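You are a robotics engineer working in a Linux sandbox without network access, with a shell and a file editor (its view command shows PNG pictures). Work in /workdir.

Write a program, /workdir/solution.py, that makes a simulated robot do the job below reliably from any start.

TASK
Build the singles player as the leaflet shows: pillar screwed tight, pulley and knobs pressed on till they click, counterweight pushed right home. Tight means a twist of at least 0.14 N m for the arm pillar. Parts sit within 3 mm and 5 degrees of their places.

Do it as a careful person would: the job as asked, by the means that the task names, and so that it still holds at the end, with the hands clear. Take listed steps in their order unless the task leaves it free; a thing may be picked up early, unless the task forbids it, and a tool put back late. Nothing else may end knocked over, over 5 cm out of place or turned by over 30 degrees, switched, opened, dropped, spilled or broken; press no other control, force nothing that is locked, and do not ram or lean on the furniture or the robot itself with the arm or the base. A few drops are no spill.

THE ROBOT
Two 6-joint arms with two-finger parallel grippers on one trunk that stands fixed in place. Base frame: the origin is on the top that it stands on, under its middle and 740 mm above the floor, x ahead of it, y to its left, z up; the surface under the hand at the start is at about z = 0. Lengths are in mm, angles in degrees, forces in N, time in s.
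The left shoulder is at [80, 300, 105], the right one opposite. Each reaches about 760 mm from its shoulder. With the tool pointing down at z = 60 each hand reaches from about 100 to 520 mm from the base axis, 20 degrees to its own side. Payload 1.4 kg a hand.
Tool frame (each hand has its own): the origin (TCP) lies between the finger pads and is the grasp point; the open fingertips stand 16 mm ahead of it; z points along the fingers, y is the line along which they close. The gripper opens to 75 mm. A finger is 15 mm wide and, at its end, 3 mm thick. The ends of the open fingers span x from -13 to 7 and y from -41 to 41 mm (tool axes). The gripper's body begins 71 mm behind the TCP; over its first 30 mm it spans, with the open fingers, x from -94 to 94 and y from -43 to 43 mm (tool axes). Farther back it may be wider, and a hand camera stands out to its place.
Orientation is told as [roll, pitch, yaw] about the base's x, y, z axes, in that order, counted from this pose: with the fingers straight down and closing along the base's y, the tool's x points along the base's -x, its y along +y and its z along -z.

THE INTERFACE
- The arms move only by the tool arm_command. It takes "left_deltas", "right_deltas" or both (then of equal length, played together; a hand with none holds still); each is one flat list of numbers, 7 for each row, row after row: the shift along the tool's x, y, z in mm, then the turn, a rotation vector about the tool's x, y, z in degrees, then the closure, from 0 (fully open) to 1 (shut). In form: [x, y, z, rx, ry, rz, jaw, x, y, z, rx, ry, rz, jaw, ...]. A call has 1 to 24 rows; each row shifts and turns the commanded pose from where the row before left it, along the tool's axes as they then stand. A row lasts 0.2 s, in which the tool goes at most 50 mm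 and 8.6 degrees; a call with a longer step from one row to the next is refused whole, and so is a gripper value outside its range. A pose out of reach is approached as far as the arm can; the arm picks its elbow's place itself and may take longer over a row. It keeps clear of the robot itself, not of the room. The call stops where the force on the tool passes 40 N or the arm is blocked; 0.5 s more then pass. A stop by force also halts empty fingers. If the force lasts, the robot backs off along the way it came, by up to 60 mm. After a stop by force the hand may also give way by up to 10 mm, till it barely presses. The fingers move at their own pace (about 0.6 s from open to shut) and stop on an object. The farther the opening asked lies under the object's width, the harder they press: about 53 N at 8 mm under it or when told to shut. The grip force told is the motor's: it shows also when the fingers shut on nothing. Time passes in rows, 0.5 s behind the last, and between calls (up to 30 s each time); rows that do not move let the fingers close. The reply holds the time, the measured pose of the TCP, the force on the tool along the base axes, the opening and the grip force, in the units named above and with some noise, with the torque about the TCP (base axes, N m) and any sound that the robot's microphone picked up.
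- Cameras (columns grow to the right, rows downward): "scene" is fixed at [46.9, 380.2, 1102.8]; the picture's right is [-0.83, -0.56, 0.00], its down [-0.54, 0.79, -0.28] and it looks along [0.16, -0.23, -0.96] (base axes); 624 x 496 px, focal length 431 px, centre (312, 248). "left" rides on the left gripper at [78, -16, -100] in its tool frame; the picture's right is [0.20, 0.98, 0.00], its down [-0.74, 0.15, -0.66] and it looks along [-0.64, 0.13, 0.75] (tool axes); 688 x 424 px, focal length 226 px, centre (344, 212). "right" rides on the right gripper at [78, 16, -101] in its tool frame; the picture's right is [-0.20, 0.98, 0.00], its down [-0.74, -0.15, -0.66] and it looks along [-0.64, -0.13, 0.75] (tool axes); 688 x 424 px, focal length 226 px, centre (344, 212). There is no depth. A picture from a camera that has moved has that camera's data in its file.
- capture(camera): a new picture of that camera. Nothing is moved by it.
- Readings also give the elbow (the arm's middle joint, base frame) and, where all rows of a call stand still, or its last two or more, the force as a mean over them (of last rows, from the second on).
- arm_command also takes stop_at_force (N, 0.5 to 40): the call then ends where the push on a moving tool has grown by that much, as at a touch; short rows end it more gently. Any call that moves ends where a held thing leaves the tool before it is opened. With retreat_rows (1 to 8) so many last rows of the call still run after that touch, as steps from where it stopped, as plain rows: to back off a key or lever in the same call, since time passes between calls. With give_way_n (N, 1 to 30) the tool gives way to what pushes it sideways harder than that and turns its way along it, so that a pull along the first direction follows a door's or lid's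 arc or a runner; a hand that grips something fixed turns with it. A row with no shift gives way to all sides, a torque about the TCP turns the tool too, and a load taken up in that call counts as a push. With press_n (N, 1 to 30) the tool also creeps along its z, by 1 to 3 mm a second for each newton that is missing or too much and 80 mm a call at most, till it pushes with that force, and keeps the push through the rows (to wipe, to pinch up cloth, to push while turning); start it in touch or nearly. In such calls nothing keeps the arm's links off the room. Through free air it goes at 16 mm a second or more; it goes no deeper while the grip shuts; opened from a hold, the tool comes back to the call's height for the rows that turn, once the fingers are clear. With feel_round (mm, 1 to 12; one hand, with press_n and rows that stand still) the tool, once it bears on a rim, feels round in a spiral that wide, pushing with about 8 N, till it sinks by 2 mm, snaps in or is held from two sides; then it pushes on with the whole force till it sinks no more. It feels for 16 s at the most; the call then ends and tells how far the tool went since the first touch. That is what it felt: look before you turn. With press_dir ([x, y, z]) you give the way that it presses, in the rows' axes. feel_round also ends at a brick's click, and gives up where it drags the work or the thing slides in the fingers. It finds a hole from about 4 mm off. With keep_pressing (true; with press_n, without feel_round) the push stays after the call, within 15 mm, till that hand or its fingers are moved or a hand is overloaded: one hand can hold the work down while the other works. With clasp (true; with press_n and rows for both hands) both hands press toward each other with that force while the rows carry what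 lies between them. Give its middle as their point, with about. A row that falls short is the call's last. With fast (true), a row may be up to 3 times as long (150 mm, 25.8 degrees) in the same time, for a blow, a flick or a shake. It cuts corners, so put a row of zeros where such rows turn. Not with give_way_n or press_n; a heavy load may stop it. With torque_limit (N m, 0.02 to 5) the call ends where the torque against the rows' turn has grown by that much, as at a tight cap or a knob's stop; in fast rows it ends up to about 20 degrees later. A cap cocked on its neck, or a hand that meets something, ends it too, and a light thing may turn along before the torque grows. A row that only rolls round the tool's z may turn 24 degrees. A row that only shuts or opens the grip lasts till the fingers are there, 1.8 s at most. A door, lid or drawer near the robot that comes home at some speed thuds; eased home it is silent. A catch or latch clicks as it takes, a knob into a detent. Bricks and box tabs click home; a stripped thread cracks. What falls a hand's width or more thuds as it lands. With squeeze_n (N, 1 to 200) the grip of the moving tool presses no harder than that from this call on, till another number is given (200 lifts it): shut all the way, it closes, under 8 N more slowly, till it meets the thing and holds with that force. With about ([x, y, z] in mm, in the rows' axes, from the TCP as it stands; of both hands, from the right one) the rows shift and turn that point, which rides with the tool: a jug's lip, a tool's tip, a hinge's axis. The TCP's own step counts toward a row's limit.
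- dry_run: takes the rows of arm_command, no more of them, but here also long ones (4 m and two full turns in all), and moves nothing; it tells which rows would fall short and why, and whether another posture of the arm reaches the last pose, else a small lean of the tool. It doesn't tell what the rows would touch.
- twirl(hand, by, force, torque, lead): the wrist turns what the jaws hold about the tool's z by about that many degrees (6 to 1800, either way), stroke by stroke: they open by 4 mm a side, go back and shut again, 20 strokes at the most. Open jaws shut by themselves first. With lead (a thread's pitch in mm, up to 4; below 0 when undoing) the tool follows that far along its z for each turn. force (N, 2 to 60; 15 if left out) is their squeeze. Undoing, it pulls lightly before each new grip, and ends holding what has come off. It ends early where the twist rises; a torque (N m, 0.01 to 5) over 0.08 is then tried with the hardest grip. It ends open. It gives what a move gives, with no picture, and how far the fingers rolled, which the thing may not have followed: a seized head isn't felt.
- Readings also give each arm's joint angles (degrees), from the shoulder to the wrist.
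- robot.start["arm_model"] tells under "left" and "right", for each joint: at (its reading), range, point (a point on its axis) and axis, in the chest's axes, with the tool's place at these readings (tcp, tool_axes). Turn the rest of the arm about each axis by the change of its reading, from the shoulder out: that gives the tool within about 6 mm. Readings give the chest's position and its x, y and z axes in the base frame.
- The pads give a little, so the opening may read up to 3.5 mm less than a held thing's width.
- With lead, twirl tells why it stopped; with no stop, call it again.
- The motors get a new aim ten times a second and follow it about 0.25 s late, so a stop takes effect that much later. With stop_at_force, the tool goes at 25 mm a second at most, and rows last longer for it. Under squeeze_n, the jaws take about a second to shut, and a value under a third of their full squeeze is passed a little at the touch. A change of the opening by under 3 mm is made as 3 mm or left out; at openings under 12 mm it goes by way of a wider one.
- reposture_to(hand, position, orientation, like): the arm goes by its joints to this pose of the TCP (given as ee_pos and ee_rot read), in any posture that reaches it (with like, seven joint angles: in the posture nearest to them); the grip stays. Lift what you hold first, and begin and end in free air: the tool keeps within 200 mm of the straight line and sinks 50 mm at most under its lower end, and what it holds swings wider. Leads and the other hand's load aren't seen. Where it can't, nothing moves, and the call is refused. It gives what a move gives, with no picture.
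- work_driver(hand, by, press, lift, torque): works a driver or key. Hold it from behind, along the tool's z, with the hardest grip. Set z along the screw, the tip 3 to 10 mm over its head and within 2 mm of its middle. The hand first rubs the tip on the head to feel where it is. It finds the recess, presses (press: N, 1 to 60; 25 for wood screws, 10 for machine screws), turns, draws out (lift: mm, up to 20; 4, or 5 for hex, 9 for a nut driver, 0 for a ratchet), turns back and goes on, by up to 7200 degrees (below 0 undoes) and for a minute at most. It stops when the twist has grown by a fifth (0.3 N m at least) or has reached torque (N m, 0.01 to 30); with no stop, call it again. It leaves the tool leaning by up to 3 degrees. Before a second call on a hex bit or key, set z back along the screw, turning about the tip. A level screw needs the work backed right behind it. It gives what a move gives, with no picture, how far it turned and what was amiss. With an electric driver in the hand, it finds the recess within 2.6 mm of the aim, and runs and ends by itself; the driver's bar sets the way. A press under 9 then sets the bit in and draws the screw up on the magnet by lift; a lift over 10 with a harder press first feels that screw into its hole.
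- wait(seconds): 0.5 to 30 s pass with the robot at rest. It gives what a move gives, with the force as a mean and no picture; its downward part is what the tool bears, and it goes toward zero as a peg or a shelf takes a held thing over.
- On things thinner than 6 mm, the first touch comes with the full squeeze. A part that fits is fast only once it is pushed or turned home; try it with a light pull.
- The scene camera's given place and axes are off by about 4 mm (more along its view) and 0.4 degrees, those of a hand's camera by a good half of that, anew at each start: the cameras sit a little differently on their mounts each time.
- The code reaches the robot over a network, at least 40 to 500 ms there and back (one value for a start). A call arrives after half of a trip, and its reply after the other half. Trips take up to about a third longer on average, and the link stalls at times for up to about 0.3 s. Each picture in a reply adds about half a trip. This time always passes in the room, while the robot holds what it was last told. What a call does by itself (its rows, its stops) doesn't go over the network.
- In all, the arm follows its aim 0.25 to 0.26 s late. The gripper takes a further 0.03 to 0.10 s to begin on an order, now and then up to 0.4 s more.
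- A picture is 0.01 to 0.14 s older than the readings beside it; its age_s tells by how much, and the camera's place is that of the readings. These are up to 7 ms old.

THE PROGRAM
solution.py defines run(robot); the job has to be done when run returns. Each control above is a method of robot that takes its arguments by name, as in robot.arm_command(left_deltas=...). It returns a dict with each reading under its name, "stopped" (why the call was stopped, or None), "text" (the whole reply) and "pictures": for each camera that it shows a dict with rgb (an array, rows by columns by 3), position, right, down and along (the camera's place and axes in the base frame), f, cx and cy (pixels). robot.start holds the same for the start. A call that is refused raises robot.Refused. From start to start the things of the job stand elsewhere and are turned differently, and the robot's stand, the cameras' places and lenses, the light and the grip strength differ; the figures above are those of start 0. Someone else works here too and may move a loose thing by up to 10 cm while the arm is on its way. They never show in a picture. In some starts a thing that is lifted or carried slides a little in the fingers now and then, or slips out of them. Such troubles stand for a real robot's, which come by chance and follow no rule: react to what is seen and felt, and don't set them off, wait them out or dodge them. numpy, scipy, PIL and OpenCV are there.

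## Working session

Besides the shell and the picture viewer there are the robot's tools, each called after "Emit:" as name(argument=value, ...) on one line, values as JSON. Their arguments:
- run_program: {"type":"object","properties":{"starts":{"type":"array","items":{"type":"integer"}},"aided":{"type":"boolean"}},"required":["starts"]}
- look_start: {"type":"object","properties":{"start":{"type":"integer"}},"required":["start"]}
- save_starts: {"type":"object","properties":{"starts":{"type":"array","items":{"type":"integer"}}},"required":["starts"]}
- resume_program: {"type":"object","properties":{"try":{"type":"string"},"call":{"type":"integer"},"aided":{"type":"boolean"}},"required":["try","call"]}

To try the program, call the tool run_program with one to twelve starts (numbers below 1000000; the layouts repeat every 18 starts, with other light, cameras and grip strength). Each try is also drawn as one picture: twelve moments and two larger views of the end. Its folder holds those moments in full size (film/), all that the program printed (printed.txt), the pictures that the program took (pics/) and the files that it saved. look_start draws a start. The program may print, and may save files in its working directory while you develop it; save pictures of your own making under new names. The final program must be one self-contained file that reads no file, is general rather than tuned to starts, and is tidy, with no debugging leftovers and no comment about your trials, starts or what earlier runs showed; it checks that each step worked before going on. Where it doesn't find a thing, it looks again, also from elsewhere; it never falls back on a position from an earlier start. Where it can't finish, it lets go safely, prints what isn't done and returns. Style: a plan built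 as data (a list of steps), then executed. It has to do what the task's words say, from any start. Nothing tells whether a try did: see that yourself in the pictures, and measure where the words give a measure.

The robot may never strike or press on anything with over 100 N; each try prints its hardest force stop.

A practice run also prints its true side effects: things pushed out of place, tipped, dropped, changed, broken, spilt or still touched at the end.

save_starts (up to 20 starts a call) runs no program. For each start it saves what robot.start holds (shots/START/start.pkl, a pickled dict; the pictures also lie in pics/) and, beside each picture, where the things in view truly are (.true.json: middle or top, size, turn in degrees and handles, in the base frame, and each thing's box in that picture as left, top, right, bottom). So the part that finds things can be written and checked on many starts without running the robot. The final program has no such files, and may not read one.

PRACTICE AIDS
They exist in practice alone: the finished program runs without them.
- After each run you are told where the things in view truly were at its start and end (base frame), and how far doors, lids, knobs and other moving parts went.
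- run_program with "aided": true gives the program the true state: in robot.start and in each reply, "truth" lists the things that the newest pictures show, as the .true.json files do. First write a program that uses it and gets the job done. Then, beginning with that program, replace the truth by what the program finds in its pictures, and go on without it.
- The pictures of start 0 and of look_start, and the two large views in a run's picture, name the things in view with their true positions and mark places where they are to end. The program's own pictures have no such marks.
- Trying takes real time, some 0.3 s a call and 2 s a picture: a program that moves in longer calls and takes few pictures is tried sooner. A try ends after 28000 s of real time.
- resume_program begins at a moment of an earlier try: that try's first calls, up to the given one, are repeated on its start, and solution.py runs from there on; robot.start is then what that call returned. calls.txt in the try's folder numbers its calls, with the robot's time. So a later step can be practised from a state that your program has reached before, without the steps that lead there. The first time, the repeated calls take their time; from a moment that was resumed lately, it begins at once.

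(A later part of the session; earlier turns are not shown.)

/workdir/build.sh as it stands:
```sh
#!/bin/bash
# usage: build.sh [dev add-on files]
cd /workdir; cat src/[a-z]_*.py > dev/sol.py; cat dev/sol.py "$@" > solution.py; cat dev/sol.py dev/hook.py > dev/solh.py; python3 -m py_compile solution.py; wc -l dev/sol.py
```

View /tmp/m1.png

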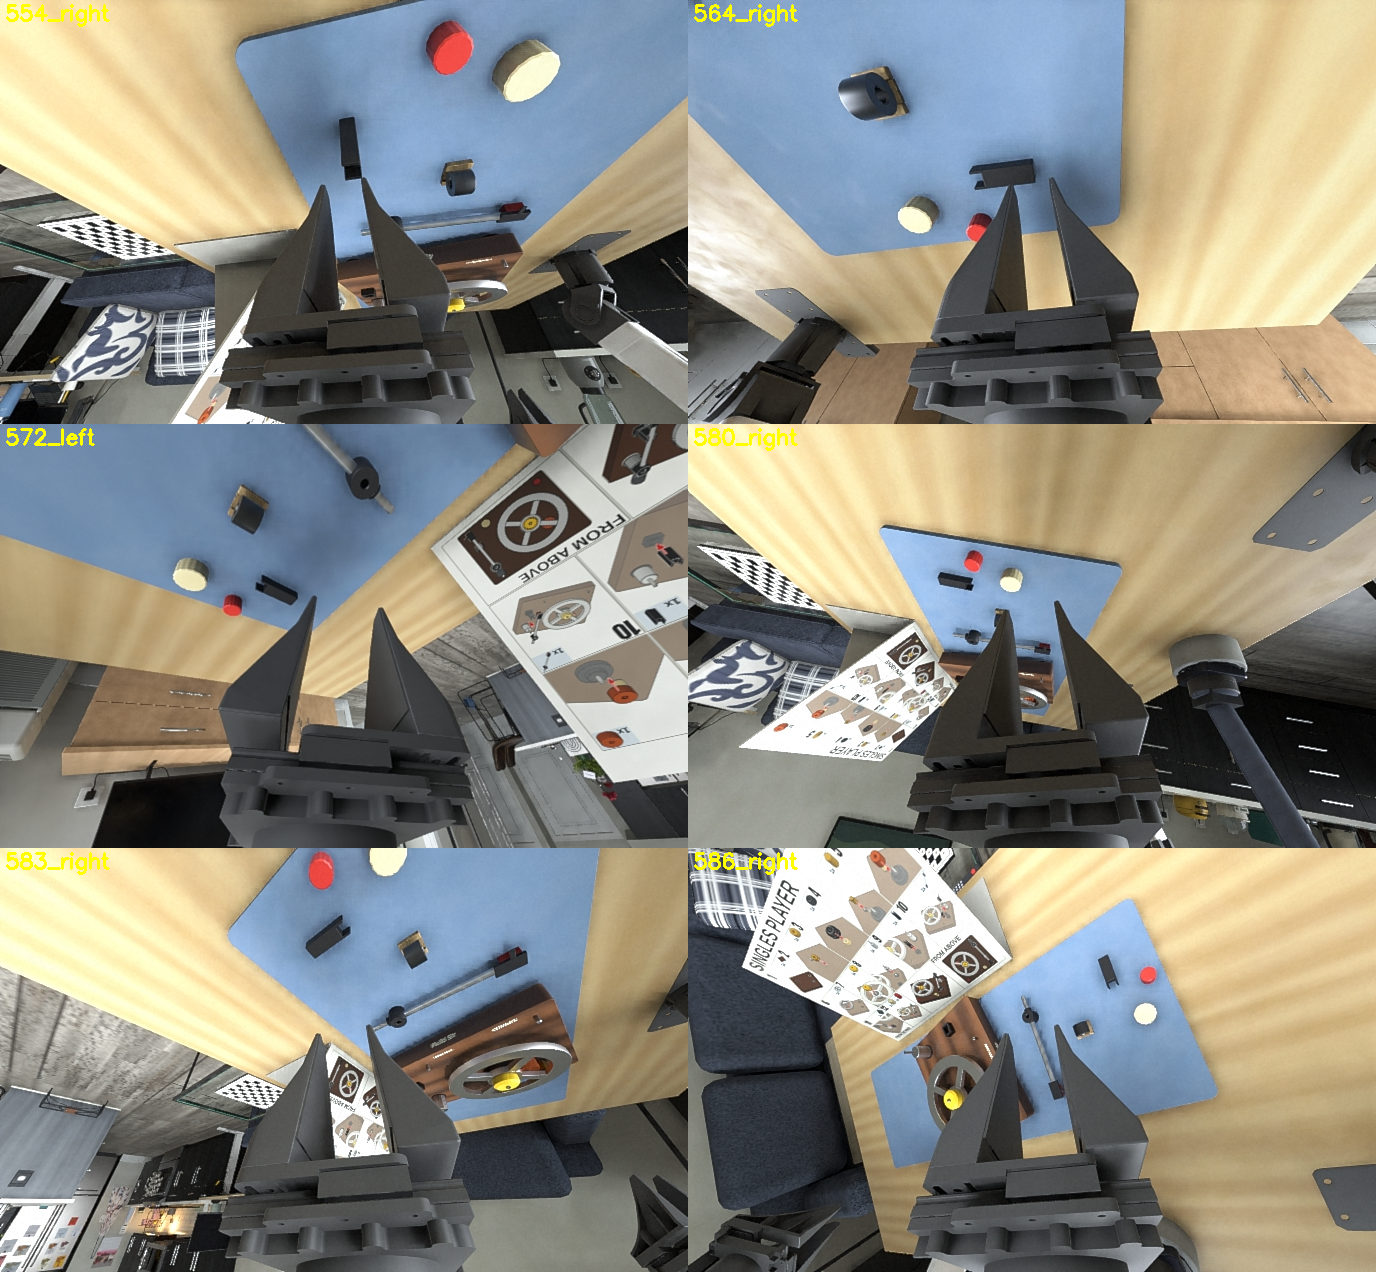

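```bash
cd /workdir && cp solution.py dev/clean_037.py && cat dev/hook.py && cat src/e_cell.py
```

```text
# ======== development hook
import pickle as _pk, time as _time
np.set_printoptions(suppress=True, precision=2, linewidth=200)
_LOG = []
def angle_between(a, b): return np.degrees(np.arccos(np.clip(unit(a) @ unit(b), -1, 1)))
def say(*a, end='\n', **k):
    t = ' '.join(map(str, a)) + end; _LOG.append(t)
    if ECHO: print(t, end='')
    else: open('log.txt', 'a').write(t)
ECHO = not __import__('os').path.exists('solution.py') or __name__ in ('solution', 'solh', '__main__')
class Spy:
    def __init__(s, robot):
        s.r = robot; s.start = robot.start; s.Refused = robot.Refused; s.log = []; s.cks = {}; s.n0 = 0; s.truth = {}; s.last = robot.start; s.t0 = _time.time()
        s.note(robot.start)
    @property
    def n(s): return s.n0 + len(s.log)
    def checkpoint(s, c):
        arms = [{k: copy.deepcopy(v) for k, v in a.__dict__.items() if k not in ("robot", "camera_body", "camera", "sounds")} | dict(blues=[np.vstack(a.camera.samples)[::30]] * 12) for a in c.arms]
        s.cks[s.n] = dict(arms=arms, mat=c.mat, plinth=c.plinth, leaflet=c.leaflet, loose={p.name: X for p, X in c.loose.items()}, built=len(c.built), truth=copy.deepcopy(s.truth))
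        say(f'== checkpoint {s.n}: built {len(c.built)}')
    def restore(s, folder, n, cls):
        ck = _pk.load(open(folder + '/data.pkl', 'rb'))['cks'][n]; s.n0 = n
        c = cls.__new__(cls); st = s.start; s.start = _pk.load(open('/workdir/shots/0/start.pkl', 'rb')); c.__init__(s); s.start = st
        for a, d in zip(c.arms, ck['arms']): a.__dict__.update(d); a.camera.samples = d['blues']
        c.mat, c.plinth, c.leaflet, c.built = ck['mat'], ck['plinth'], ck['leaflet'], PLAN[:ck['built']]
        c.loose = {p: ck['loose'][p.name] for p in PARTS if p.name in ck['loose']}; s.truth = ck['truth']
        if 't' not in s.last: s.last = dict(t=0)
        return c
    def note(s, r):
        for t in r.get('truth') or []: s.truth[t['name']] = t
    def __getattr__(s, name):
        def call(**k):
            r = getattr(s.r, name)(**k); s.note(r)
            if 't' in r: s.last = r
            s.log.append((name, k, {a: b for a, b in r.items() if a != 'pictures'}, {c: {a: b for a, b in p.items() if a != 'rgb'} for c, p in r.get('pictures', {}).items()}))
            extra = [l for l in r['text'].split('\n') if not re.match(r'(t:|head|left_|right_|chest|left joints|right joints|stops so far)', l)]
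            if r['stopped']: extra.append('STOPPED ' + r['stopped'][:90])
            if extra and name not in ('capture', 'dry_run'): say(f'   [{s.n}]', name, *[f'{a}={b}' for a, b in k.items() if 'deltas' not in a and a != 'press_dir'], ':', ' | '.join(extra))
            return r
        return call
    def save(s, **more):
        _pk.dump(dict(log=s.log, cks=s.cks, n0=s.n0, start={a: b for a, b in s.start.items() if a != 'pictures'}, **more), open('data.pkl', 'wb'))
        print('calls', len(s.log), 'pictures', sum(l[0] == 'capture' for l in s.log), 'wall', round(_time.time() - s.t0), 'cpu', round(_time.process_time()), 'sim', s.last['t'])
def true_pose(part, t, cell):
    c = np.array(t['centre'], float); R = rz(t['yaw'])
    if t['tilt'] > 60: R = R @ (rx(-90) if part is WEIGHT else ry(-90))
    elif t['tilt'] > 3:
        g = np.array([cell.on_mat(c + d) - cell.on_mat(c - d) for d in np.eye(3)[:2]]); R = rz(heading(g)) @ ry(-t['tilt'])
    P = dots_of(part.solids)
    return shift(*c) @ R @ shift(*-(P.min(0) + P.max(0)) / 2)
def true_fix(c, T):
    t = T['walnut plinth']; c.plinth = shift(*t['centre'][:2], PLINTH_TOP) @ rz(t['yaw'])
    t = T['counterweight']; t = T.get('blue work mat', dict(centre=[t['centre'][0], t['centre'][1] + 275])); c.mat = shift(*t['centre'][:2], MAT_TOP)
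    t = T.get('singles player leaflet', dict(centre=[t['centre'][0] + 280, t['centre'][1]], yaw=-90)); c.leaflet = shift(*t['centre'][:2]) @ rz(t['yaw'] + 90) @ shift(-96)
class Replay:
    """Gives back the replies of an earlier try."""
    class Refused(Exception): pass
    def __init__(s, folder, n=0):
        import glob
        d = _pk.load(open(folder + '/data.pkl', 'rb')); s.log = d['log']; s.i = n - d['n0']; s.folder = folder
        files = sorted(glob.glob(folder + '/pics/*.png'), key=lambda f: int(f.split('/')[-1].split('_')[0]))
        s.start = dict(d['start'], pictures={})
        for f in files:
            if f.split('/')[-1].startswith('000_'):
                import json; s.start['pictures'][f.split('_')[-1][:-4]] = dict({k: np.array(v) for k, v in json.load(open(f[:-3] + 'json')).items()}, rgb=cv2.imread(f)[..., ::-1].copy())
        shots = [i for i, l in enumerate(s.log) if l[0] == 'capture']
        s.files = dict(zip(shots, files[len(files) - len(shots):]))
    def __getattr__(s, name):
        def call(**k):
            if s.i >= len(s.log): raise SystemExit('end of log')
            n, _, r, pics = s.log[s.i]
            if n != name: raise SystemExit(f'diverged at {s.i}: {name} for {n}')
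            r = dict(r, pictures={c: dict(p, rgb=cv2.imread(s.files[s.i])[..., ::-1].copy()) for c, p in pics.items()}); s.i += 1
            return r
        return call


# ---------------------------------------------------------------- the work cell: what stands where, and ways through it

FLAT = (12, 12, .01, .01, .01, 3)       # the spread for a thing that lies level at a known height
GROUND = ('table', 'blue')
Sighting = namedtuple('Sighting', 'view name pose weight support')


def joint_path(arm, stations, step, swing):
    """Joint angles from station to station, slowing down at each."""
    path = []
    for a, b in zip(stations, stations[1:]):
        points = np.array([arm.frames(a + (b - a) * t)[-1][:3, 3] for t in np.linspace(0, 1, 4)])
        n = int(max(norm(np.diff(points, axis=0)).sum() / step, norm(b - a) / swing)) + 2
        t = np.arange(1, n + 1) / n
        path += list(a + (b - a) * (t - .12 * np.sin(2 * np.pi * t))[:, None])
    return path


def raised(arm, q, lift):
    """A posture like q with the hand higher; it draws in and tips outward as the joints demand."""
    foot, _, _, wrist, _ = arm.frames(q)
    out, _, up = unmove(foot, wrist[:3, 3]) + (-20, 0, lift)
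    angles = arm.elbow(min(out, np.sqrt(max(500 ** 2 - up ** 2, 0))), up)
    return np.clip(np.r_[q[0], angles, q[1:4].sum() - angles.sum(), q[4:]], LOW + 2, HIGH - 2)


class Cell:
    def __init__(self, robot):
        self.robot = robot
        self.sounds = []        # the snaps and pops of the present step
        self.arms = [Arm(robot, name, self.sounds) for name in ('left', 'right')]
        self.mat = self.plinth = self.leaflet = None
        self.loose = {}         # where the parts lie that are not built in
        self.built = []         # the steps that are done
        self.views = []         # the pictures that serve the calibration
        self.random = np.random.default_rng(0)

    def other(self, arm):
        return self.arms[arm is self.arms[0]]

    def assembly(self):
        return [solid for step in self.built for solid in placed(step.part.solids, self.plinth @ step.seat)]

    def fixtures(self):
        return [*placed(PLINTH, self.plinth), *self.assembly(), *placed(CRADLE, self.mat),
                *placed(LEAFLET, self.leaflet), *MAST, *FOOT_PLATES]

    def things(self, but=None):
        """The solids of all that stands on the mat and the table."""
        return self.fixtures() + [solid for part, X in self.loose.items() if part is not but
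                                  for solid in placed(part.solids, X)]

    def on_mat(self, points):
        """How far inside the mat's edge these points lie."""
        beyond = abs(unmove(self.mat, points)[..., :2]) - MAT[0].posts[0]
        return MAT[0].rounded - norm(np.maximum(beyond, 0)) - np.minimum(beyond.max(-1), 0)

    def ground(self, points):
        """The height of what a thing would rest on, at or under these points."""
        spots = np.asarray(points) * (1, 1, 0)
        return np.select([PLINTH[0].moved(self.plinth).gap(spots + 30 * UP) < 0,
                          CRADLE[0].moved(self.mat).gap(spots + 10 * UP) < 0, self.on_mat(spots) > 0],
                         [PLINTH_TOP, CRADLE_BED, MAT_TOP])

    def laid(self, part, attitude, spot):
        """The part's pose if it rests in that attitude with its middle over the spot."""
        X = shift(*spot[:2] - part.middle(attitude)[:2]) @ attitude
        return shift(z=float(self.ground(part.middle(X))) - part.lowest(X)) @ X

    def propped(self, part, X):
        """The pose in which the part, tipping downhill from X, leans on whatever stands higher under it."""
        for _ in range(2):
            dots = dots_of(placed(part.solids, X))
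            middle, floor = dots.mean(0), self.ground(dots)
            if np.ptp(floor) == 0:
                break
            plane = np.c_[np.ones(len(dots)), (dots - middle)[:, :2]]
            lift, *slope = linprog([1, *-5 * unit(floor @ plane[:, 1:])], -plane, dots[:, 2] - floor,
                                   bounds=[(None, None), (-.7, .7), (-.7, .7)]).x
            tip = twist([0, 0, lift, *np.degrees(np.arctan([slope[1], -slope[0], 0]))])
            X = shift(*middle) @ tip @ shift(*-middle) @ X
        return X

    def lies_low(self, part, X):
        """Whether the part lies level on the table or the mat, not on the plinth or on other things."""
        return abs(X[2, :3]).max() > .999 and part.lowest(X) < CRADLE_BED + 2

    def off_edge(self, part, X, margin):
        """Whether the part keeps that far from the mat's edge."""
        inside = self.on_mat(dots_of(placed(part.solids, X)))
        return inside.min() > margin or inside.max() < -margin

    def obstacles(self, arm, but=None, parked=False):
        other = [solid.grown(15) for solid in sum(self.other(arm).body(PARKED if parked else None), [])]
        return Obstacles([TABLE, *placed(MAT, self.mat), *self.things(but), *other])

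    def room(self, arm, q, obstacles, enough, load=(), width=None):
        """The least gap between the arm, with what it holds, and all else."""
        hand, links = arm.body(q, width)
        load, own = placed(load, arm.tool(q)), Obstacles(links[:2])
        least = obstacles.room(hand + load + links[1:], enough)
        return least if least < 0 else min(own.room(load, least), own.room(hand, least - LEEWAY, -LEEWAY) + LEEWAY)

    def route(self, arm, goal, load=(), margin=14.):
        """Stations in joint space that lead to the goal clear of everything."""
        obstacles, ends = self.obstacles(arm), (arm.q, goal)
        spots = [arm.tool(q)[:3, 3] for q in ends]
        snug = [self.room(arm, q, obstacles, margin, load) - 1.5 for q in ends]

        def free(stations, margin):
            path = joint_path(arm, stations, 9, 2.5)
            for i in np.argsort(np.arange(len(path)) % 5, kind='stable'):
                at = arm.tool(path[i])[:3, 3]
                need = min(margin, *(gap + max(0, norm(at - spot) - 35) / 4 for gap, spot in zip(snug, spots)))
                if self.room(arm, path[i], obstacles, need, load) < need:
                    return False
            return arm.allows(path, len(path) - 2)

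        def arches():
            for lift in (0, 20, 45, 80, 130, 190):
                top = max(spot[2] for spot in spots) + lift
                for lifts in ((lift, lift), [top - spot[2] for spot in spots]):
                    yield [arm.q, *(raised(arm, q, up) for q, up in zip(ends, lifts) if up > 1), goal]

        def detours():
            for _ in range(60):
                first, last = (raised(arm, q, self.random.uniform(20, 200)) for q in ends)
                between = self.random.normal(np.r_[(first[0] + last[0]) / 2, PARKED[1:]], (15, 15, 20, 15, 20, 50))
                yield [arm.q, first, np.clip(between, LOW + 3, HIGH - 3), last, goal]

        for ways, share in ((arches, 1), (arches, .6), (detours, .6), (arches, .3), (detours, .3)):
            for stations in ways():
                if free(stations, margin * share):
                    return stations
        raise Trouble(f'the {arm.name} arm finds no free way')

    def travel(self, arm, goal, load=(), margin=14.):
        if not arm.drive(joint_path(arm, self.route(arm, goal, load, margin), 36, 7)):
            raise Trouble(f'the {arm.name} arm was stopped on its way')

    def park(self, arm):
        if abs(arm.q - PARKED).max() > 3:
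            self.travel(arm, PARKED)

    def look(self, arm):
        return arm.look(sum(self.other(arm).body(), []))

    def overview(self):
        view = Camera(self.robot, 'scene').capture()
        view.screens = [solid for arm in self.arms for solid in sum(arm.body(), [])]
        return view

    # Finding the big things

    def find_flat(self, views, solids, against, z, spread, turns):
        """Where a big thing of one colour lies, from the patch of that colour."""
        proofs = [(view.eye, *view.evidence(solids[0].colour, against, 7)) for view in views]
        spots = np.vstack([eye + (far - eye)[votes > 0] * ((z - eye[2]) / (far[votes > 0, 2:] - eye[2]))
                           for eye, far, votes in proofs])
        if len(spots) < 20:
            raise Trouble(f'nothing {solids[0].colour} is in sight')

        def score(v):
            solid = solids[0].moved(shift(v[0], v[1], z) @ rz(v[2]))
            return sum(votes[solid.hides(eye, far)].sum() for eye, far, votes in proofs)

        x, y, yaw = max((best_of(score, (*np.median(spots, axis=0)[:2], yaw), spread) for yaw in turns), key=score)
        return shift(x, y, z) @ rz(yaw)

    def find_leaflet(self, views):
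        proofs = [(view.eye, *view.evidence('white', GROUND + ('black',), 9)) for view in views]

        def pose(v):
            return levelled(self.mat, 0) @ shift(183 + np.clip(v[0], -25, 25), v[1]) @ rz(np.clip(v[2], -5, 5))

        def score(v):
            solid = LEAFLET[0].moved(pose(v))
            return sum(votes[solid.hides(eye, far)].sum() for eye, far, votes in proofs)

        self.leaflet = pose(best_of(score, (0, 0, 0), (5, 70, 1))) @ shift(-6)     # rather too near than too far

    def get_bearings(self):
        """Lifts the arms, looks about, and finds the mat, the plinth and the leaflet roughly."""
        for arm in self.arms:
            arm.drive(joint_path(arm, [arm.q, raised(arm, arm.q, 90), np.r_[arm.q[0], PARKED[1:]]], 36, 7))
        for azimuth in (35, -5, PARKED[0]):
            for arm in self.arms:
                arm.drive(joint_path(arm, [arm.q, np.r_[azimuth, PARKED[1:]]], 36, 7))
                self.views.append(self.look(arm))
        views = [*self.views, self.overview()]
        self.mat = self.find_flat(views, MAT, ['table'], MAT_TOP, (25, 70, 4), (0,))
        self.plinth = self.find_flat(views, PLINTH, GROUND, PLINTH_TOP, (30, 30, 20), (0, 60, 120))
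        self.find_leaflet(views)

    # Calibration

    def lookouts(self, arm):
        """Many postures that keep the hand high, each with its camera's pose."""
        found = []
        for q in self.random.uniform((-110, -45, 50, 25, 50, -112), (110, 45, 130, 85, 130, 112), (9000, 6)):
            tool = arm.tool(q)
            camera = tool @ arm.mount
            if 140 < tool[2, 3] < 300 and tool[2, 2] < -.65 and camera[2, 2] < -.45 and camera[2, 3] > 200:
                found.append((q, camera))
        return found

    @staticmethod
    def in_frame(camera, points):
        """Which points a hand's camera at that pose has in its picture, past the gripper."""
        p = unmove(camera, points)
        across, down = abs(p[..., 0]) / np.maximum(p[..., 2], 1), p[..., 1] / np.maximum(p[..., 2], 1)
        return (across < 1.4) & (abs(down) < .86) & ((down < -.15) | (across > .9))

    def calibration_postures(self, arm, count):
        """Postures as unlike as can be that all show the plinth from nearby."""
        corners = move(self.plinth, [(x, y, 0) for x in (-125, 0, 125) for y in (-100, 0, 100)])
        rated = sorted(self.lookouts(arm), key=lambda pair: norm(pair[1][:3, 3] - self.plinth[:3, 3])
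                       - 45 * self.in_frame(pair[1], corners).sum())
        obstacles = self.obstacles(arm, parked=True)
        pool = np.array(list(itertools.islice(
            (q for q, _ in rated if self.room(arm, q, obstacles, 45) >= 45 and not arm.cramped(q)), 150)))
        chosen = [pool[0]]
        while len(chosen) < count:
            apart = [norm((pool - q) / (1.5, 1, 1, 1, 1, 3)) for q in chosen]
            chosen.append(pool[np.argmax(np.min(apart, axis=0))])
        return sorted(chosen, key=lambda q: q[5])

    def sighting(self, view, name, rough):
        """The plinth's or the mat's pose in a picture's own frame, with the weight that it deserves."""
        solids, X = {'plinth': (PLINTH, self.plinth), 'mat': (MAT, self.mat)}[name]
        screens = placed(PLINTH[:1] * (name == 'mat'), self.plinth) + placed(LEAFLET, self.leaflet) + MAST
        if rough:
            far, votes = view.evidence('brown', GROUND, 9)

            def tried(v, X=X):
                return view.T @ twist(np.r_[0, 0, 0, v[:3]]) @ inv(view.T) @ shift(*v[3:5]) @ X @ rz(v[5])

            usual = np.array([3, 3, 3, 12, 12, 4])
            X = tried(best_of(lambda v: votes[solids[0].moved(tried(v)).hides(view.eye, far)].sum()
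                              - np.square(v / usual).sum(), 0 * usual, usual))
        spread = (12, 12, 12, 2, 2, 2) if rough else (5, 5, 5, 1, 1, 1)
        seen = fit([view], solids, X, spread, view.T, screens=screens)
        scatter = np.linalg.inv(seen.info + 1e-5 * np.eye(6)) + np.diag(np.repeat((.5, .15), 3) ** 2)
        return Sighting(view, name, inv(view.T) @ seen.pose, np.linalg.cholesky(np.linalg.inv(scatter)).T,
                        seen.support * (seen.count > 60))

    def adjust(self, sightings):
        """Finds the arms' errors and the plinth's and mat's places that explain the sightings best."""
        sightings = [seen for seen in sightings if seen.support > .45]
        if len({seen.view.arm for seen in sightings}) < 2:
            raise Trouble('the plinth was not seen well enough')

        def unpack(x):
            return ({arm: x[14 * i:14 * i + 14] for i, arm in enumerate(self.arms)},
                    {'plinth': shift(*x[28:30], PLINTH_TOP) @ rz(x[30]), 'mat': shift(*x[31:33], MAT_TOP) @ rz(x[33])})

        def misses(x):
            errors, marks = unpack(x)
            out = [weight @ untwist(inv(view.arm.tool(view.q, errors[view.arm]) @ view.arm.mount)
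                                    @ marks[name] @ inv(pose)) for view, name, pose, weight, _ in sightings]
            out = [miss / np.sqrt(1 + norm(miss) / 6) for miss in out]
            for arm in self.arms:
                drift = arm.tool(arm.home, errors[arm]) - arm.frames(arm.home)[-1]
                out += [(errors[arm] - USUAL_ERRORS) / ERROR_SPREAD, drift[:3, 3] / 4]
            return np.concatenate(out)

        start = np.concatenate([*(arm.errors for arm in self.arms),
                                *((X[0, 3], X[1, 3], heading(X[:, 0])) for X in (self.plinth, self.mat))])
        errors, marks = unpack(least_squares(misses, start, x_scale='jac', ftol=1e-4).x)
        self.plinth, self.mat = marks['plinth'], marks['mat']
        for arm in self.arms:
            arm.errors = errors[arm]
        for view in self.views:
            view.arm.aim_view(view)

    def calibrate(self):
        for arm in self.arms:
            for q in self.calibration_postures(arm, 6):
                self.travel(arm, q, margin=40)
                self.views.append(self.look(arm))
            self.travel(arm, PARKED, margin=40)
        self.work_out_errors()

    def work_out_errors(self):
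        for arm in self.arms:
            arm.find_mount([view for view in self.views if view.arm is arm])
        for view in self.views:
            view.arm.aim_view(view)
        either_way = []
        for self.plinth in (self.plinth, self.plinth @ rz(180)):
            either_way.append((self.plinth, [self.sighting(view, 'plinth', True) for view in self.views]))
        self.plinth, sightings = max(either_way, key=lambda way: sum(seen.support for seen in way[1]))
        self.adjust(sightings)
        self.mat = self.find_flat(self.views[::2], MAT, ['table'], MAT_TOP, (25, 70, 4), (0,))
        self.mat = fit(self.views[::2], MAT, self.mat, FLAT, screens=self.things()).pose
        self.find_leaflet(self.views)
        for _ in range(2):
            self.adjust([self.sighting(view, name, False) for view in self.views for name in ('plinth', 'mat')])
```

```bash
cd /workdir && cat > solution.py <<'E'
def run(robot):
    print(robot.start['text'])
E
```

```text
(no output)
```

Emit:
resume_program(try="037_start235", call=506, aided=true)

```text
start 235: the program ran to its end; ended at 926 s after 0 calls; force stops 0; side effects: player rest is still touched; picture: runs/038_start235/film.png
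truly, at the start (base frame, mm): walnut plinth middle [360.0, 252.0, 51.0], turned 10.0 degrees; brass bearing middle [112.0, 415.0, 5.0], turned -161.0 degrees; platter hub middle [148.0, 536.0, 10.0], turned 19.0 degrees; idler wheel middle [146.0, -56.0, 9.0], turned -134.0 degrees; spoked platter middle [393.0, 615.0, 13.0], turned 178.0 degrees; singles adapter middle [236.0, -54.0, 15.0], turned 39.0 degrees; arm rest middle [450.0, -85.0, 32.0], turned -90.0 degrees; tone arm middle [358.0, 61.0, 19.0], turned -90.0 degrees; counterweight middle [355.0, -15.0, 23.0], turned -90.0 degrees; motor pulley middle [269.0, 595.0, 16.0], turned -109.0 degrees; arm pillar middle [491.0, 22.0, 21.0], turned 170.0 degrees; speed knob middle [387.0, -129.0, 17.0], turned -100.0 degrees; volume knob middle [338.0, -107.0, 17.0], turned 48.0 degrees; blue work mat middle [355.0, 260.0, 7.0], turned -90.0 degrees; singles player leaflet middle [639.0, 277.0, 133.0], turned -90.0 degrees
truly, at the end (base frame, mm): walnut plinth middle [360.0, 252.0, 51.0], turned 10.0 degrees; brass bearing middle [322.0, 251.0, 51.0], turned 175.0 degrees; spoked platter middle [321.0, 250.0, 71.0], turned 100.0 degrees; singles adapter middle [322.0, 251.0, 83.0], turned 97.0 degrees; arm rest middle [450.0, -84.0, 32.0], turned -91.0 degrees; tone arm middle [358.0, 61.0, 19.0], turned -90.0 degrees; counterweight middle [355.0, -15.0, 23.0], turned -90.0 degrees; arm pillar middle [449.0, 326.0, 75.0], turned 105.0 degrees; speed knob middle [387.0, -129.0, 17.0], turned -100.0 degrees; volume knob middle [338.0, -107.0, 17.0], turned 48.0 degrees; blue work mat middle [355.0, 260.0, 7.0], turned -90.0 degrees; singles player leaflet middle [639.0, 277.0, 133.0], turned -90.0 degrees
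t: 926.2
left_ee_pos: [193.1, 458.5, 237.5]
left_ee_rot: [-0.2, -31.0, 50.2]
left_force: [1.2, 0.4, 1.3]
left_torque: [-0.07, 0.02, -0.03]
left_width: 38.0
left_grasp_force: 0.0
left_joint angles: [-50.0, -26.6, 0.0, 100.7, 74.9, 90.0, 0.2]
left_elbow: [-2.9, 224.8, 341.1]
right_ee_pos: [454.1, -84.3, 72.1]
right_ee_rot: [-2.9, -17.0, 91.3]
right_force: [1.7, -1.7, 15.2]
right_torque: [-0.1, 0.27, -0.06]
right_width: 22.1
right_grasp_force: 0.1
right_joint angles: [28.5, 35.5, 0.0, 69.0, 64.9, 76.4, -61.1]
right_elbow: [212.1, -216.9, 320.1]
right joints allow a turn about the tool's z of: [190.0, -50.0]
chest position: [0.1, 0.0, 105.2]
chest axes: [[1.0, 0.0, 0.0002], [0.0, 1.0, 0.0], [-0.0002, 0.0, 1.0]]
```

View /workdir/runs/038_start235/film.png

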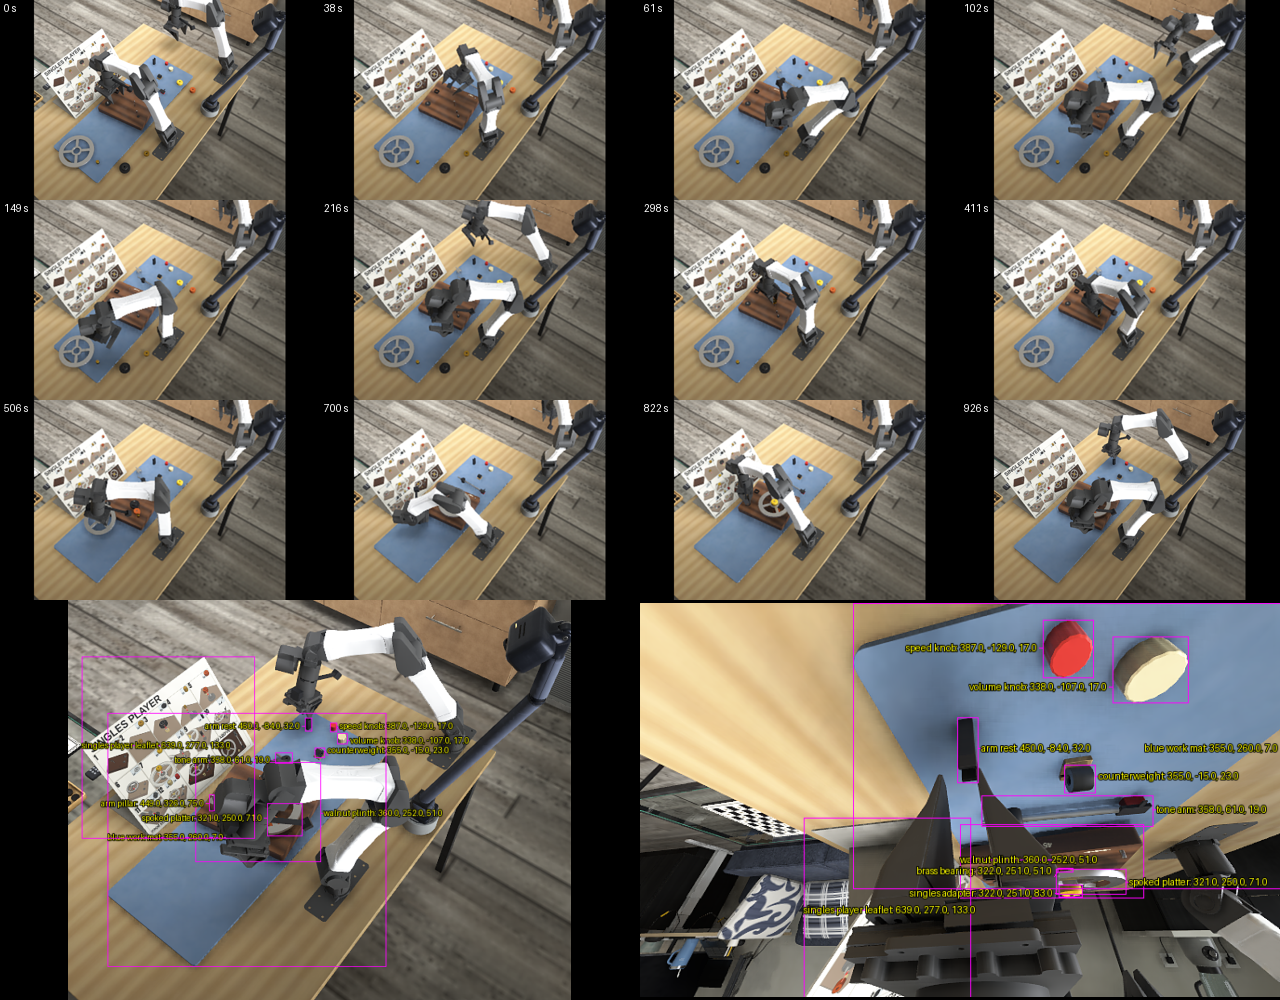

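```bash
cd /workdir && cat src/g_plan.py
```

```text
# ---------------------------------------------------------------- planning grips and the way of a part to its seat

SLACK = 11.         # how much wider than a part the fingers stand as they come and go
SNUG = .55          # the share of that, and of the other clearances, that has to do in a tight spot
HOVER = 42.         # how far above its grip the hand stops to look at a part
STANDOFF = 11.5     # how far short of the first touch it stops to look at a seat
AFAR = (0, 90, 75, 90, 0)       # a posture, but for its azimuth, with the hand well away from the robot
STEEPEST = np.cos(np.radians(54))
ACROSS = ry(-90)                # turns the tool to point at a part's axis from its x side
COST = attrgetter('cost')
Approach = namedtuple('Approach', 'way reach force')    # from where and how far the hand comes, and how hard it pushes
FROM_ABOVE = Approach(UP, HOVER, 0)


def bite(part, lean):
    """The tool's pose on a part, leaning so from its axis: as deep as what lies under the part allows."""
    low, high = part.band
    for height, depth in itertools.product((.5, .6, .7, .8), np.arange(5, 14.1, .5)):
        G = shift(z=low + (high - low) * (height if abs(lean) < 90 else 1 - height)) @ ry(lean + 180) @ shift(z=-depth)
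        tips = move(G, BLADE[:4])
        if ((abs(lean) > 60 or tips[:, 2].min() > low + 1.7) and (abs(lean) < 120 or tips[:, 2].max() < high - 1.7)
                and (not 35 < abs(lean) < 145 or (-np.sign(lean) * tips[:, 0]).max() < part.width(0) / 2 - part.spare)):
            return G
    return None


def squared(part, X):
    """The pose of a round part, turned about its axis so that its y is level."""
    return X if part.folds or abs(X[2, 2]) > .9999 else X @ rz(heading(X[2, :2]))


def swept(part, X, across, by):
    """The part's pose after level fingers, closing about along `across`, have pushed it that far and squared it up."""
    middle, level = shift(*part.middle(X)), unit(across * (1, 1, 0))
    return middle @ twist(np.r_[level * by, np.degrees(np.cross(across, level))]) @ inv(middle) @ X


@dataclass(eq=False)
class Hold:
    """One way for an arm to have a part at some pose."""
    arm: Arm
    pose: np.ndarray    # the part's
    grip: np.ndarray    # the tool's, in the part's frame
    width: float
    approach: Approach = FROM_ABOVE
    ease: float = 1.    # the share of the usual clearances that it has
    sweep: float = 0.   # how far the fingers, as they shut, push the part to that pose
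    cost: float = 0.

    @property
    def tool(self):
        return self.pose @ self.grip

    def before(self, share=1.):
        """The tool's pose on its approach, at that share of the way back."""
        return shift(*self.approach.way * self.approach.reach * share) @ self.tool

    @property
    def opening(self):
        return min(OPEN, self.width + SLACK * self.ease + 2 * abs(self.sweep))


class Planner:
    """Finds the next carry for a step: to the seat if that can be done, else to where the part can be taken anew."""

    def __init__(self, cell, step, shunned=()):
        self.cell, self.step, self.part, self.shunned = cell, step, step.part, shunned
        self.obstacles = {arm: cell.obstacles(arm, self.part, parked=True) for arm in cell.arms}
        bites = ((lean, bite(self.part, lean)) for lean in np.arange(-172.5, 180.1, 7.5))
        self.bites = {lean: G for lean, G in bites if G is not None}
        self.fits, self.known, self.questions = cache(self.fits), {}, 0

    def fits(self, hold, strictness=1.):
        """Whether the hand is clear there and on its approach."""
        arm, own, others = hold.arm, Obstacles(placed(self.part.solids, hold.pose)), self.obstacles[hold.arm]
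        postures, ease = [], hold.ease * strictness
        if ease == 1 and self.failures(hold) > 1:
            return False
        for share in (0, 1, .5):
            q = arm.solve(hold.before(share), (1.5 if share else 2.5) * strictness)
            if q is None or q[2] < STRETCHED * ease:
                return False
            hand, links = arm.body(q, hold.opening)
            shut = placed(fingers(hold.width), arm.tool(q)) if hold.sweep else []
            for obstacles, movers, gap in ((others, hand[:4] + shut, 1), (own, hand, 2), (others, hand[4:], 4),
                                           (others, links[1:], 8), (Obstacles(links[:2]), hand, 2 - LEEWAY)):
                gap = min(gap, gap * ease)
                if obstacles.room(movers, gap, gap) < gap:
                    return False
            postures.append(q)
        there, above, between = postures
        last = [above, between, there, there + arm.strain_for(-hold.approach.way * hold.approach.force, there)]
        if (last[-1] < LOW).any() or (last[-1] > HIGH).any():
            return False
        inward = shift(*unit(arm.foot - hold.tool[:2, 3]) * LEEWAY * ease)
        last += [np.clip(arm.solve(inward @ arm.tool(q), -np.inf), LOW + 1, HIGH - 1) for q in (there, above)]
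        if not any(arm.cramped(q) for q in last):
            return True
        self.cell.park(self.cell.other(arm))
        stations = [arm.q, np.r_[arm.q[0], AFAR], np.r_[above[0], AFAR], raised(arm, above, 60)]
        self.questions += 1
        return self.questions < 250 and arm.allows(
            [*(q for a, b in zip(stations, stations[1:]) for q in np.linspace(a, b, 5)[1:]), *last], len(last))

    def failures(self, hold):
        """How often something went wrong at a hold like this one."""
        T = hold.tool
        return sum(norm(untwist(inv(bad) @ shift(z=bad[2, 3] - T[2, 3]) @ T)) < 25 for bad in self.shunned)

    def awkwardness(self, hold):
        """What speaks against a hold: joints near their limits, a lean, a finger by the mat's edge, failures there."""
        arm, T, slack = hold.arm, hold.tool, np.inf
        for pose in (T, hold.before()):
            q = arm.solve(pose) if norm(pose[:2, 3] - arm.foot) < 680 else None
            if q is None:
                return np.inf
            slack = np.minimum(slack, np.minimum(q - LOW, HIGH - q))
        dots = dots_of(placed(fingers(hold.opening), T))
        by_edge = np.clip(self.cell.on_mat(dots[dots[:, 2] < MAT_TOP]).max(initial=-6) + 6, 0, 5)
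        return ((1, 1, 3, 1, 1, 1) @ np.exp(-slack / 7) + 2 * abs(T[2, 1]) + 2 * (T[2, 0] + .15) ** 2
                + .5 * by_edge + 3 * self.failures(hold))

    def grips(self, leans, ease):
        """The ways to take the part, each as its kind, the tool's pose, the width and a cost."""
        part, length = self.part, self.part.band[1]
        for side in part.sides or range(0, 360, 15):
            for lean in leans or self.bites:
                grip = rz(side) @ self.bites[lean] @ shift(z=4 * (ease - 1))
                yield (lean, side * bool(part.folds)), grip, part.width(side), 0
            for flip in (90, -90) * (len(part.solids) == 1 and not leans):
                yield ('by its ends', flip), rz(side) @ shift(11.5, 0, length / 2) @ ACROSS @ rz(flip), length, 3

    def holds(self, poses, approach=FROM_ABOVE, leans=None, ease=1., asides=(0,)):
        """The holds within reach for any of the poses (each comes with a cost): kind by kind, the cheapest first.

        With an aside of 1 or -1 the fingers stand wide open, and the part lies next to one of them.
        """
        kinds = {}
        for (X, extra), (kind, grip, width, cost), aside in itertools.product(poses, self.grips(leans, ease), asides):
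            across, sweep = X[:3, :3] @ grip[:3, 1], aside * (OPEN - width - SLACK * ease) / 2
            if aside:
                X, cost = swept(self.part, X, across, sweep), cost + 5 * abs(across[2])
            for arm in self.cell.arms * bool(X[2] @ grip[:, 2] < -STEEPEST and abs(across[2]) < .6):
                hold = Hold(arm, X, grip, width, approach, ease, sweep)
                hold.cost = extra + cost + self.awkwardness(hold)
                if np.isfinite(hold.cost):
                    kinds.setdefault((arm.name, kind), []).append(hold)
        return {kind: sorted(holds, key=COST) for kind, holds in kinds.items()}

    def match(self, *choices):
        """The cheapest holds of one kind that fit, one from each choice; those that don't fit are struck off."""
        while True:
            rows = [[choice.get(kind) for choice in choices] for kind in choices[0]]
            row = min(filter(all, rows), key=lambda row: sum(holds[0].cost for holds in row), default=[])
            misfits = next((holds for holds in row if not self.fits(holds[0])), None)
            if misfits is None:
                return [holds[0] for holds in row]
            del misfits[0]

    def seatings(self):
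        step, seat = self.step, self.cell.plinth @ self.step.seat
        poses = [(seat @ rz(360 * k / self.part.folds), 0) for k in range(self.part.folds)] or [(seat, 0)]
        for force, ease in itertools.product((step.force + 5, 0), (1, SNUG)):
            holds = self.holds(poses, Approach(seat[:3, 2], step.travel + STANDOFF, force), ease=ease)
            if self.match(holds):
                return holds
        raise Trouble(f'no hand can get at the seat of the {self.part.name}')

    def strokes(self):
        """The holds, 10 degrees apart, of the longest clockwise stroke round the part in its seat."""
        seat, width, best = self.cell.plinth @ self.step.seat, self.part.width(0), (-1e9, [])
        for arm, lean in itertools.product(self.cell.arms, np.arange(-45, 46, 7.5)):
            holds = [Hold(arm, seat, rz(-side) @ self.bites[lean], width, Approach(UP, 24, 3)) for side in range(0, 360, 10)]
            fitting = [arm.solve(hold.tool, 5) is not None and self.fits(hold) for hold in holds]
            for first in np.flatnonzero(fitting):
                n = next(n for n in range(12) if n == 11 or not fitting[(first + n) % 36])
                stroke = (holds * 2)[first:first + n]
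                swing = abs(np.diff([arm.solve(hold.tool) for hold in stroke], axis=0)).sum(0)
                best = max(best, (n - abs(lean) / 10 - swing[:5].sum() / 100, stroke), key=lambda pair: pair[0])
        if len(best[1]) < 3:
            raise Trouble(f'no hand has room to turn the {self.part.name}')
        return best[1]

    def pinch(self, short):
        """A hold over the tube, one finger behind the weight, which is so far short, and one before the pivot."""
        X, holds = self.cell.plinth @ self.step.seat @ shift(z=short), []
        between = shift(21.3, 0, (WEIGHT_LENGTH - PIVOT_TO_WEIGHT - short) / 2) @ ACROSS
        for arm, side, flip in itertools.product(self.cell.arms, range(0, 360, 10), (90, -90)):
            hold = Hold(arm, X, rz(side) @ between @ rz(flip) @ shift(-1.7), OPEN, Approach(UP, 30, 0))
            if hold.tool[2, 2] < -.78:
                holds.append(replace(hold, cost=self.awkwardness(hold) + 8 * (1 + hold.tool[2, 2])))
        for ease, hold in itertools.product((1, SNUG), sorted(holds, key=COST)):
            if np.isfinite(hold.cost) and self.fits(replace(hold, ease=ease)):
                return hold
        raise Trouble(f'no hand has room to push the {self.part.name} home')

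    def takings(self, X, ease=1., asides=(0,)):
        key = X.tobytes(), ease, asides
            self.known[key] = self.holds([(squared(self.part, X), 0)], ease=ease, asides=asides)

    def tippings(self, X):
        """The holds at which a round part is let go a little short of standing upright at X."""
        key = X.tobytes()
            poses = [(X @ rz(yaw) @ ry(tilt), tilt / 8) for yaw in range(0, 360, 45) for tilt in (8, 16)]
            poses = [(shift(z=self.part.lowest(X) - self.part.lowest(Y)) @ Y, cost) for Y, cost in poses]
            self.known[key] = self.holds(poses if X[2, 2] > .99 and not self.part.folds else [],
                                         leans=[lean for lean in self.bites if 40 < abs(lean) < 70])

    def rests(self, start, attitude, any_turn=False):
        """Free places to put the part down in that attitude, the handiest first."""
        cell, part = self.cell, self.part
        feet = np.array([arm.foot for arm in cell.arms])
        near = [feet[np.argmin(norm(feet - X[:2, 3]))] for X in (start, cell.plinth @ self.step.seat)]
        spots = np.array(list(itertools.product(range(100, 460, 30), range(-600, 601, 30))), float)
        spots = spots[abs(spots[:, 1] - cell.mat[1, 3]) < TABLE_END - 60]
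        awkward = sum(np.square((norm(spots - foot) - 320) / 60) for foot in near) + norm(spots - start[:2, 3]) / 200
        things, used = Obstacles(cell.things(part)), []
        yaws = range(0, 360, 45) if any_turn or attitude[2, 2] < .5 or part.folds else (0,)
        for spot in spots[np.argsort(awkward)]:
            if len(used) < 10 and all(norm(spot - other) > 50 for other in used):
                poses = [cell.laid(part, rz(yaw) @ attitude, spot) for yaw in yaws]
                poses = [X for X in poses if cell.off_edge(part, X, 10) and things.room(placed(part.solids, X), 28) >= 28]
                used += [spot] * bool(poses)
                yield from poses

    def carry(self, takings, Y):
        return self.match(takings, self.takings(Y)) or self.match(takings, self.tippings(Y))

    def stopover(self, X, takings, seatings):
        """A carry to a place from which one more takes the part to its seat, or else two more."""
        attitudes = [ACROSS] if self.step.how == 'squeeze' else [EYE]
        if X[2, 2] < .7 and self.step.how != 'squeeze':
            attitudes.append(untilted(squared(self.part, X)) if X[2, 2] > -.7 else ACROSS)
        places, good = [Y for attitude in attitudes for Y in self.rests(X, attitude)], []
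        for Y in places:
            if self.match(self.takings(Y), seatings):
                good.append(Y)
                if self.carry(takings, Y):
                    return self.carry(takings, Y)
        for Y in places:
            if self.match(takings, self.takings(Y)) and any(self.carry(self.takings(Y), Z) for Z in good):
                return self.carry(takings, Y)
        return []

    def next_carry(self, X):
        """The holds at which to take the part and to let it go, and whether that is in its seat.

        Where the hand has no room right over the part, the fingers sweep it out, and it is laid down first.
        """
        seatings = self.seatings()
        for ease, asides in ((1, (0,)), (SNUG, (0,)), (SNUG, (1, -1))):
            takings = self.takings(X, ease, asides)
            direct = not any(asides) and self.match(takings, seatings)
            carry = direct or self.match(takings) and self.stopover(X, takings, seatings)
            if carry:
                return *carry, bool(direct)
        raise Astray(f'no hand can take the {self.part.name} to its seat')

    def way_out(self, taken):
        """Where to put the part in hand down: where it was taken, if it lay well there."""
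        if self.cell.lies_low(self.part, taken.pose):
            return taken
        for Y in self.rests(taken.pose, untilted(taken.pose), any_turn=True):
            if self.fits(replace(taken, pose=Y, approach=FROM_ABOVE)):
                return replace(taken, pose=Y)
        raise Trouble(f'there is no room to put the {self.part.name} down')
```

```bash
cd /workdir && printf 'LOOKS = False\nCAP = 5000\n' > dev/opt_faithful.py && ./build.sh dev/hook.py dev/log.py dev/opt_faithful.py && tail -3 solution.py
```

```text
2283 dev/sol.py
        if not isinstance(robot, Replay): spy.save()
LOOKS = False
CAP = 5000
```

Emit:
run_program(starts=[235], aided=true)

```text
start 235: the program ran to its end; ended at 2329 s after 1356 calls; force stops 0; side effects: none; picture: runs/039_start235/film.png
truly, at the start (base frame, mm): walnut plinth middle [360.0, 252.0, 51.0], turned 10.0 degrees; brass bearing middle [112.0, 415.0, 5.0], turned -161.0 degrees; platter hub middle [148.0, 536.0, 10.0], turned 19.0 degrees; idler wheel middle [146.0, -56.0, 9.0], turned -134.0 degrees; spoked platter middle [393.0, 615.0, 13.0], turned 178.0 degrees; singles adapter middle [236.0, -54.0, 15.0], turned 39.0 degrees; arm rest middle [450.0, -85.0, 32.0], turned -90.0 degrees; tone arm middle [358.0, 61.0, 19.0], turned -90.0 degrees; counterweight middle [355.0, -15.0, 23.0], turned -90.0 degrees; motor pulley middle [269.0, 595.0, 16.0], turned -109.0 degrees; arm pillar middle [491.0, 22.0, 21.0], turned 170.0 degrees; speed knob middle [387.0, -129.0, 17.0], turned -100.0 degrees; volume knob middle [338.0, -107.0, 17.0], turned 48.0 degrees; blue work mat middle [355.0, 260.0, 7.0], turned -90.0 degrees; singles player leaflet middle [639.0, 277.0, 133.0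], turned -90.0 degrees
truly, at the end (base frame, mm): walnut plinth middle [360.0, 252.0, 51.0], turned 10.0 degrees; spoked platter middle [321.0, 251.0, 71.0], turned 100.0 degrees; tone arm middle [358.0, 60.0, 19.0], turned -90.0 degrees; counterweight middle [355.0, -15.0, 23.0], turned -90.0 degrees; arm pillar middle [449.0, 326.0, 75.0], turned 92.0 degrees; speed knob middle [265.0, 148.0, 56.0], turned -60.0 degrees; volume knob middle [419.0, 177.0, 56.0], turned 87.0 degrees; blue work mat middle [355.0, 260.0, 7.0], turned -90.0 degrees
T 513 rest the arm rest is not rightly between the fingers
T 518 rest the arm rest is not where it was
T 611 rest no hand can take the arm rest to its seat
T 798 rest no hand can take the arm rest to its seat
T 848 rest no hand can take the arm rest to its seat
T 904 rest no hand can take the arm rest to its seat
T 1090 rest no hand can take the arm rest to its seat
T 1271 rest no hand can take the arm rest to its seat
FAILED arm rest no hand can take the arm rest to its seat
LEFT OUT tone arm
LEFT OUT counterweight
calls 1356 pictures 209 wall 3315 cpu 262 sim 2328.7
```

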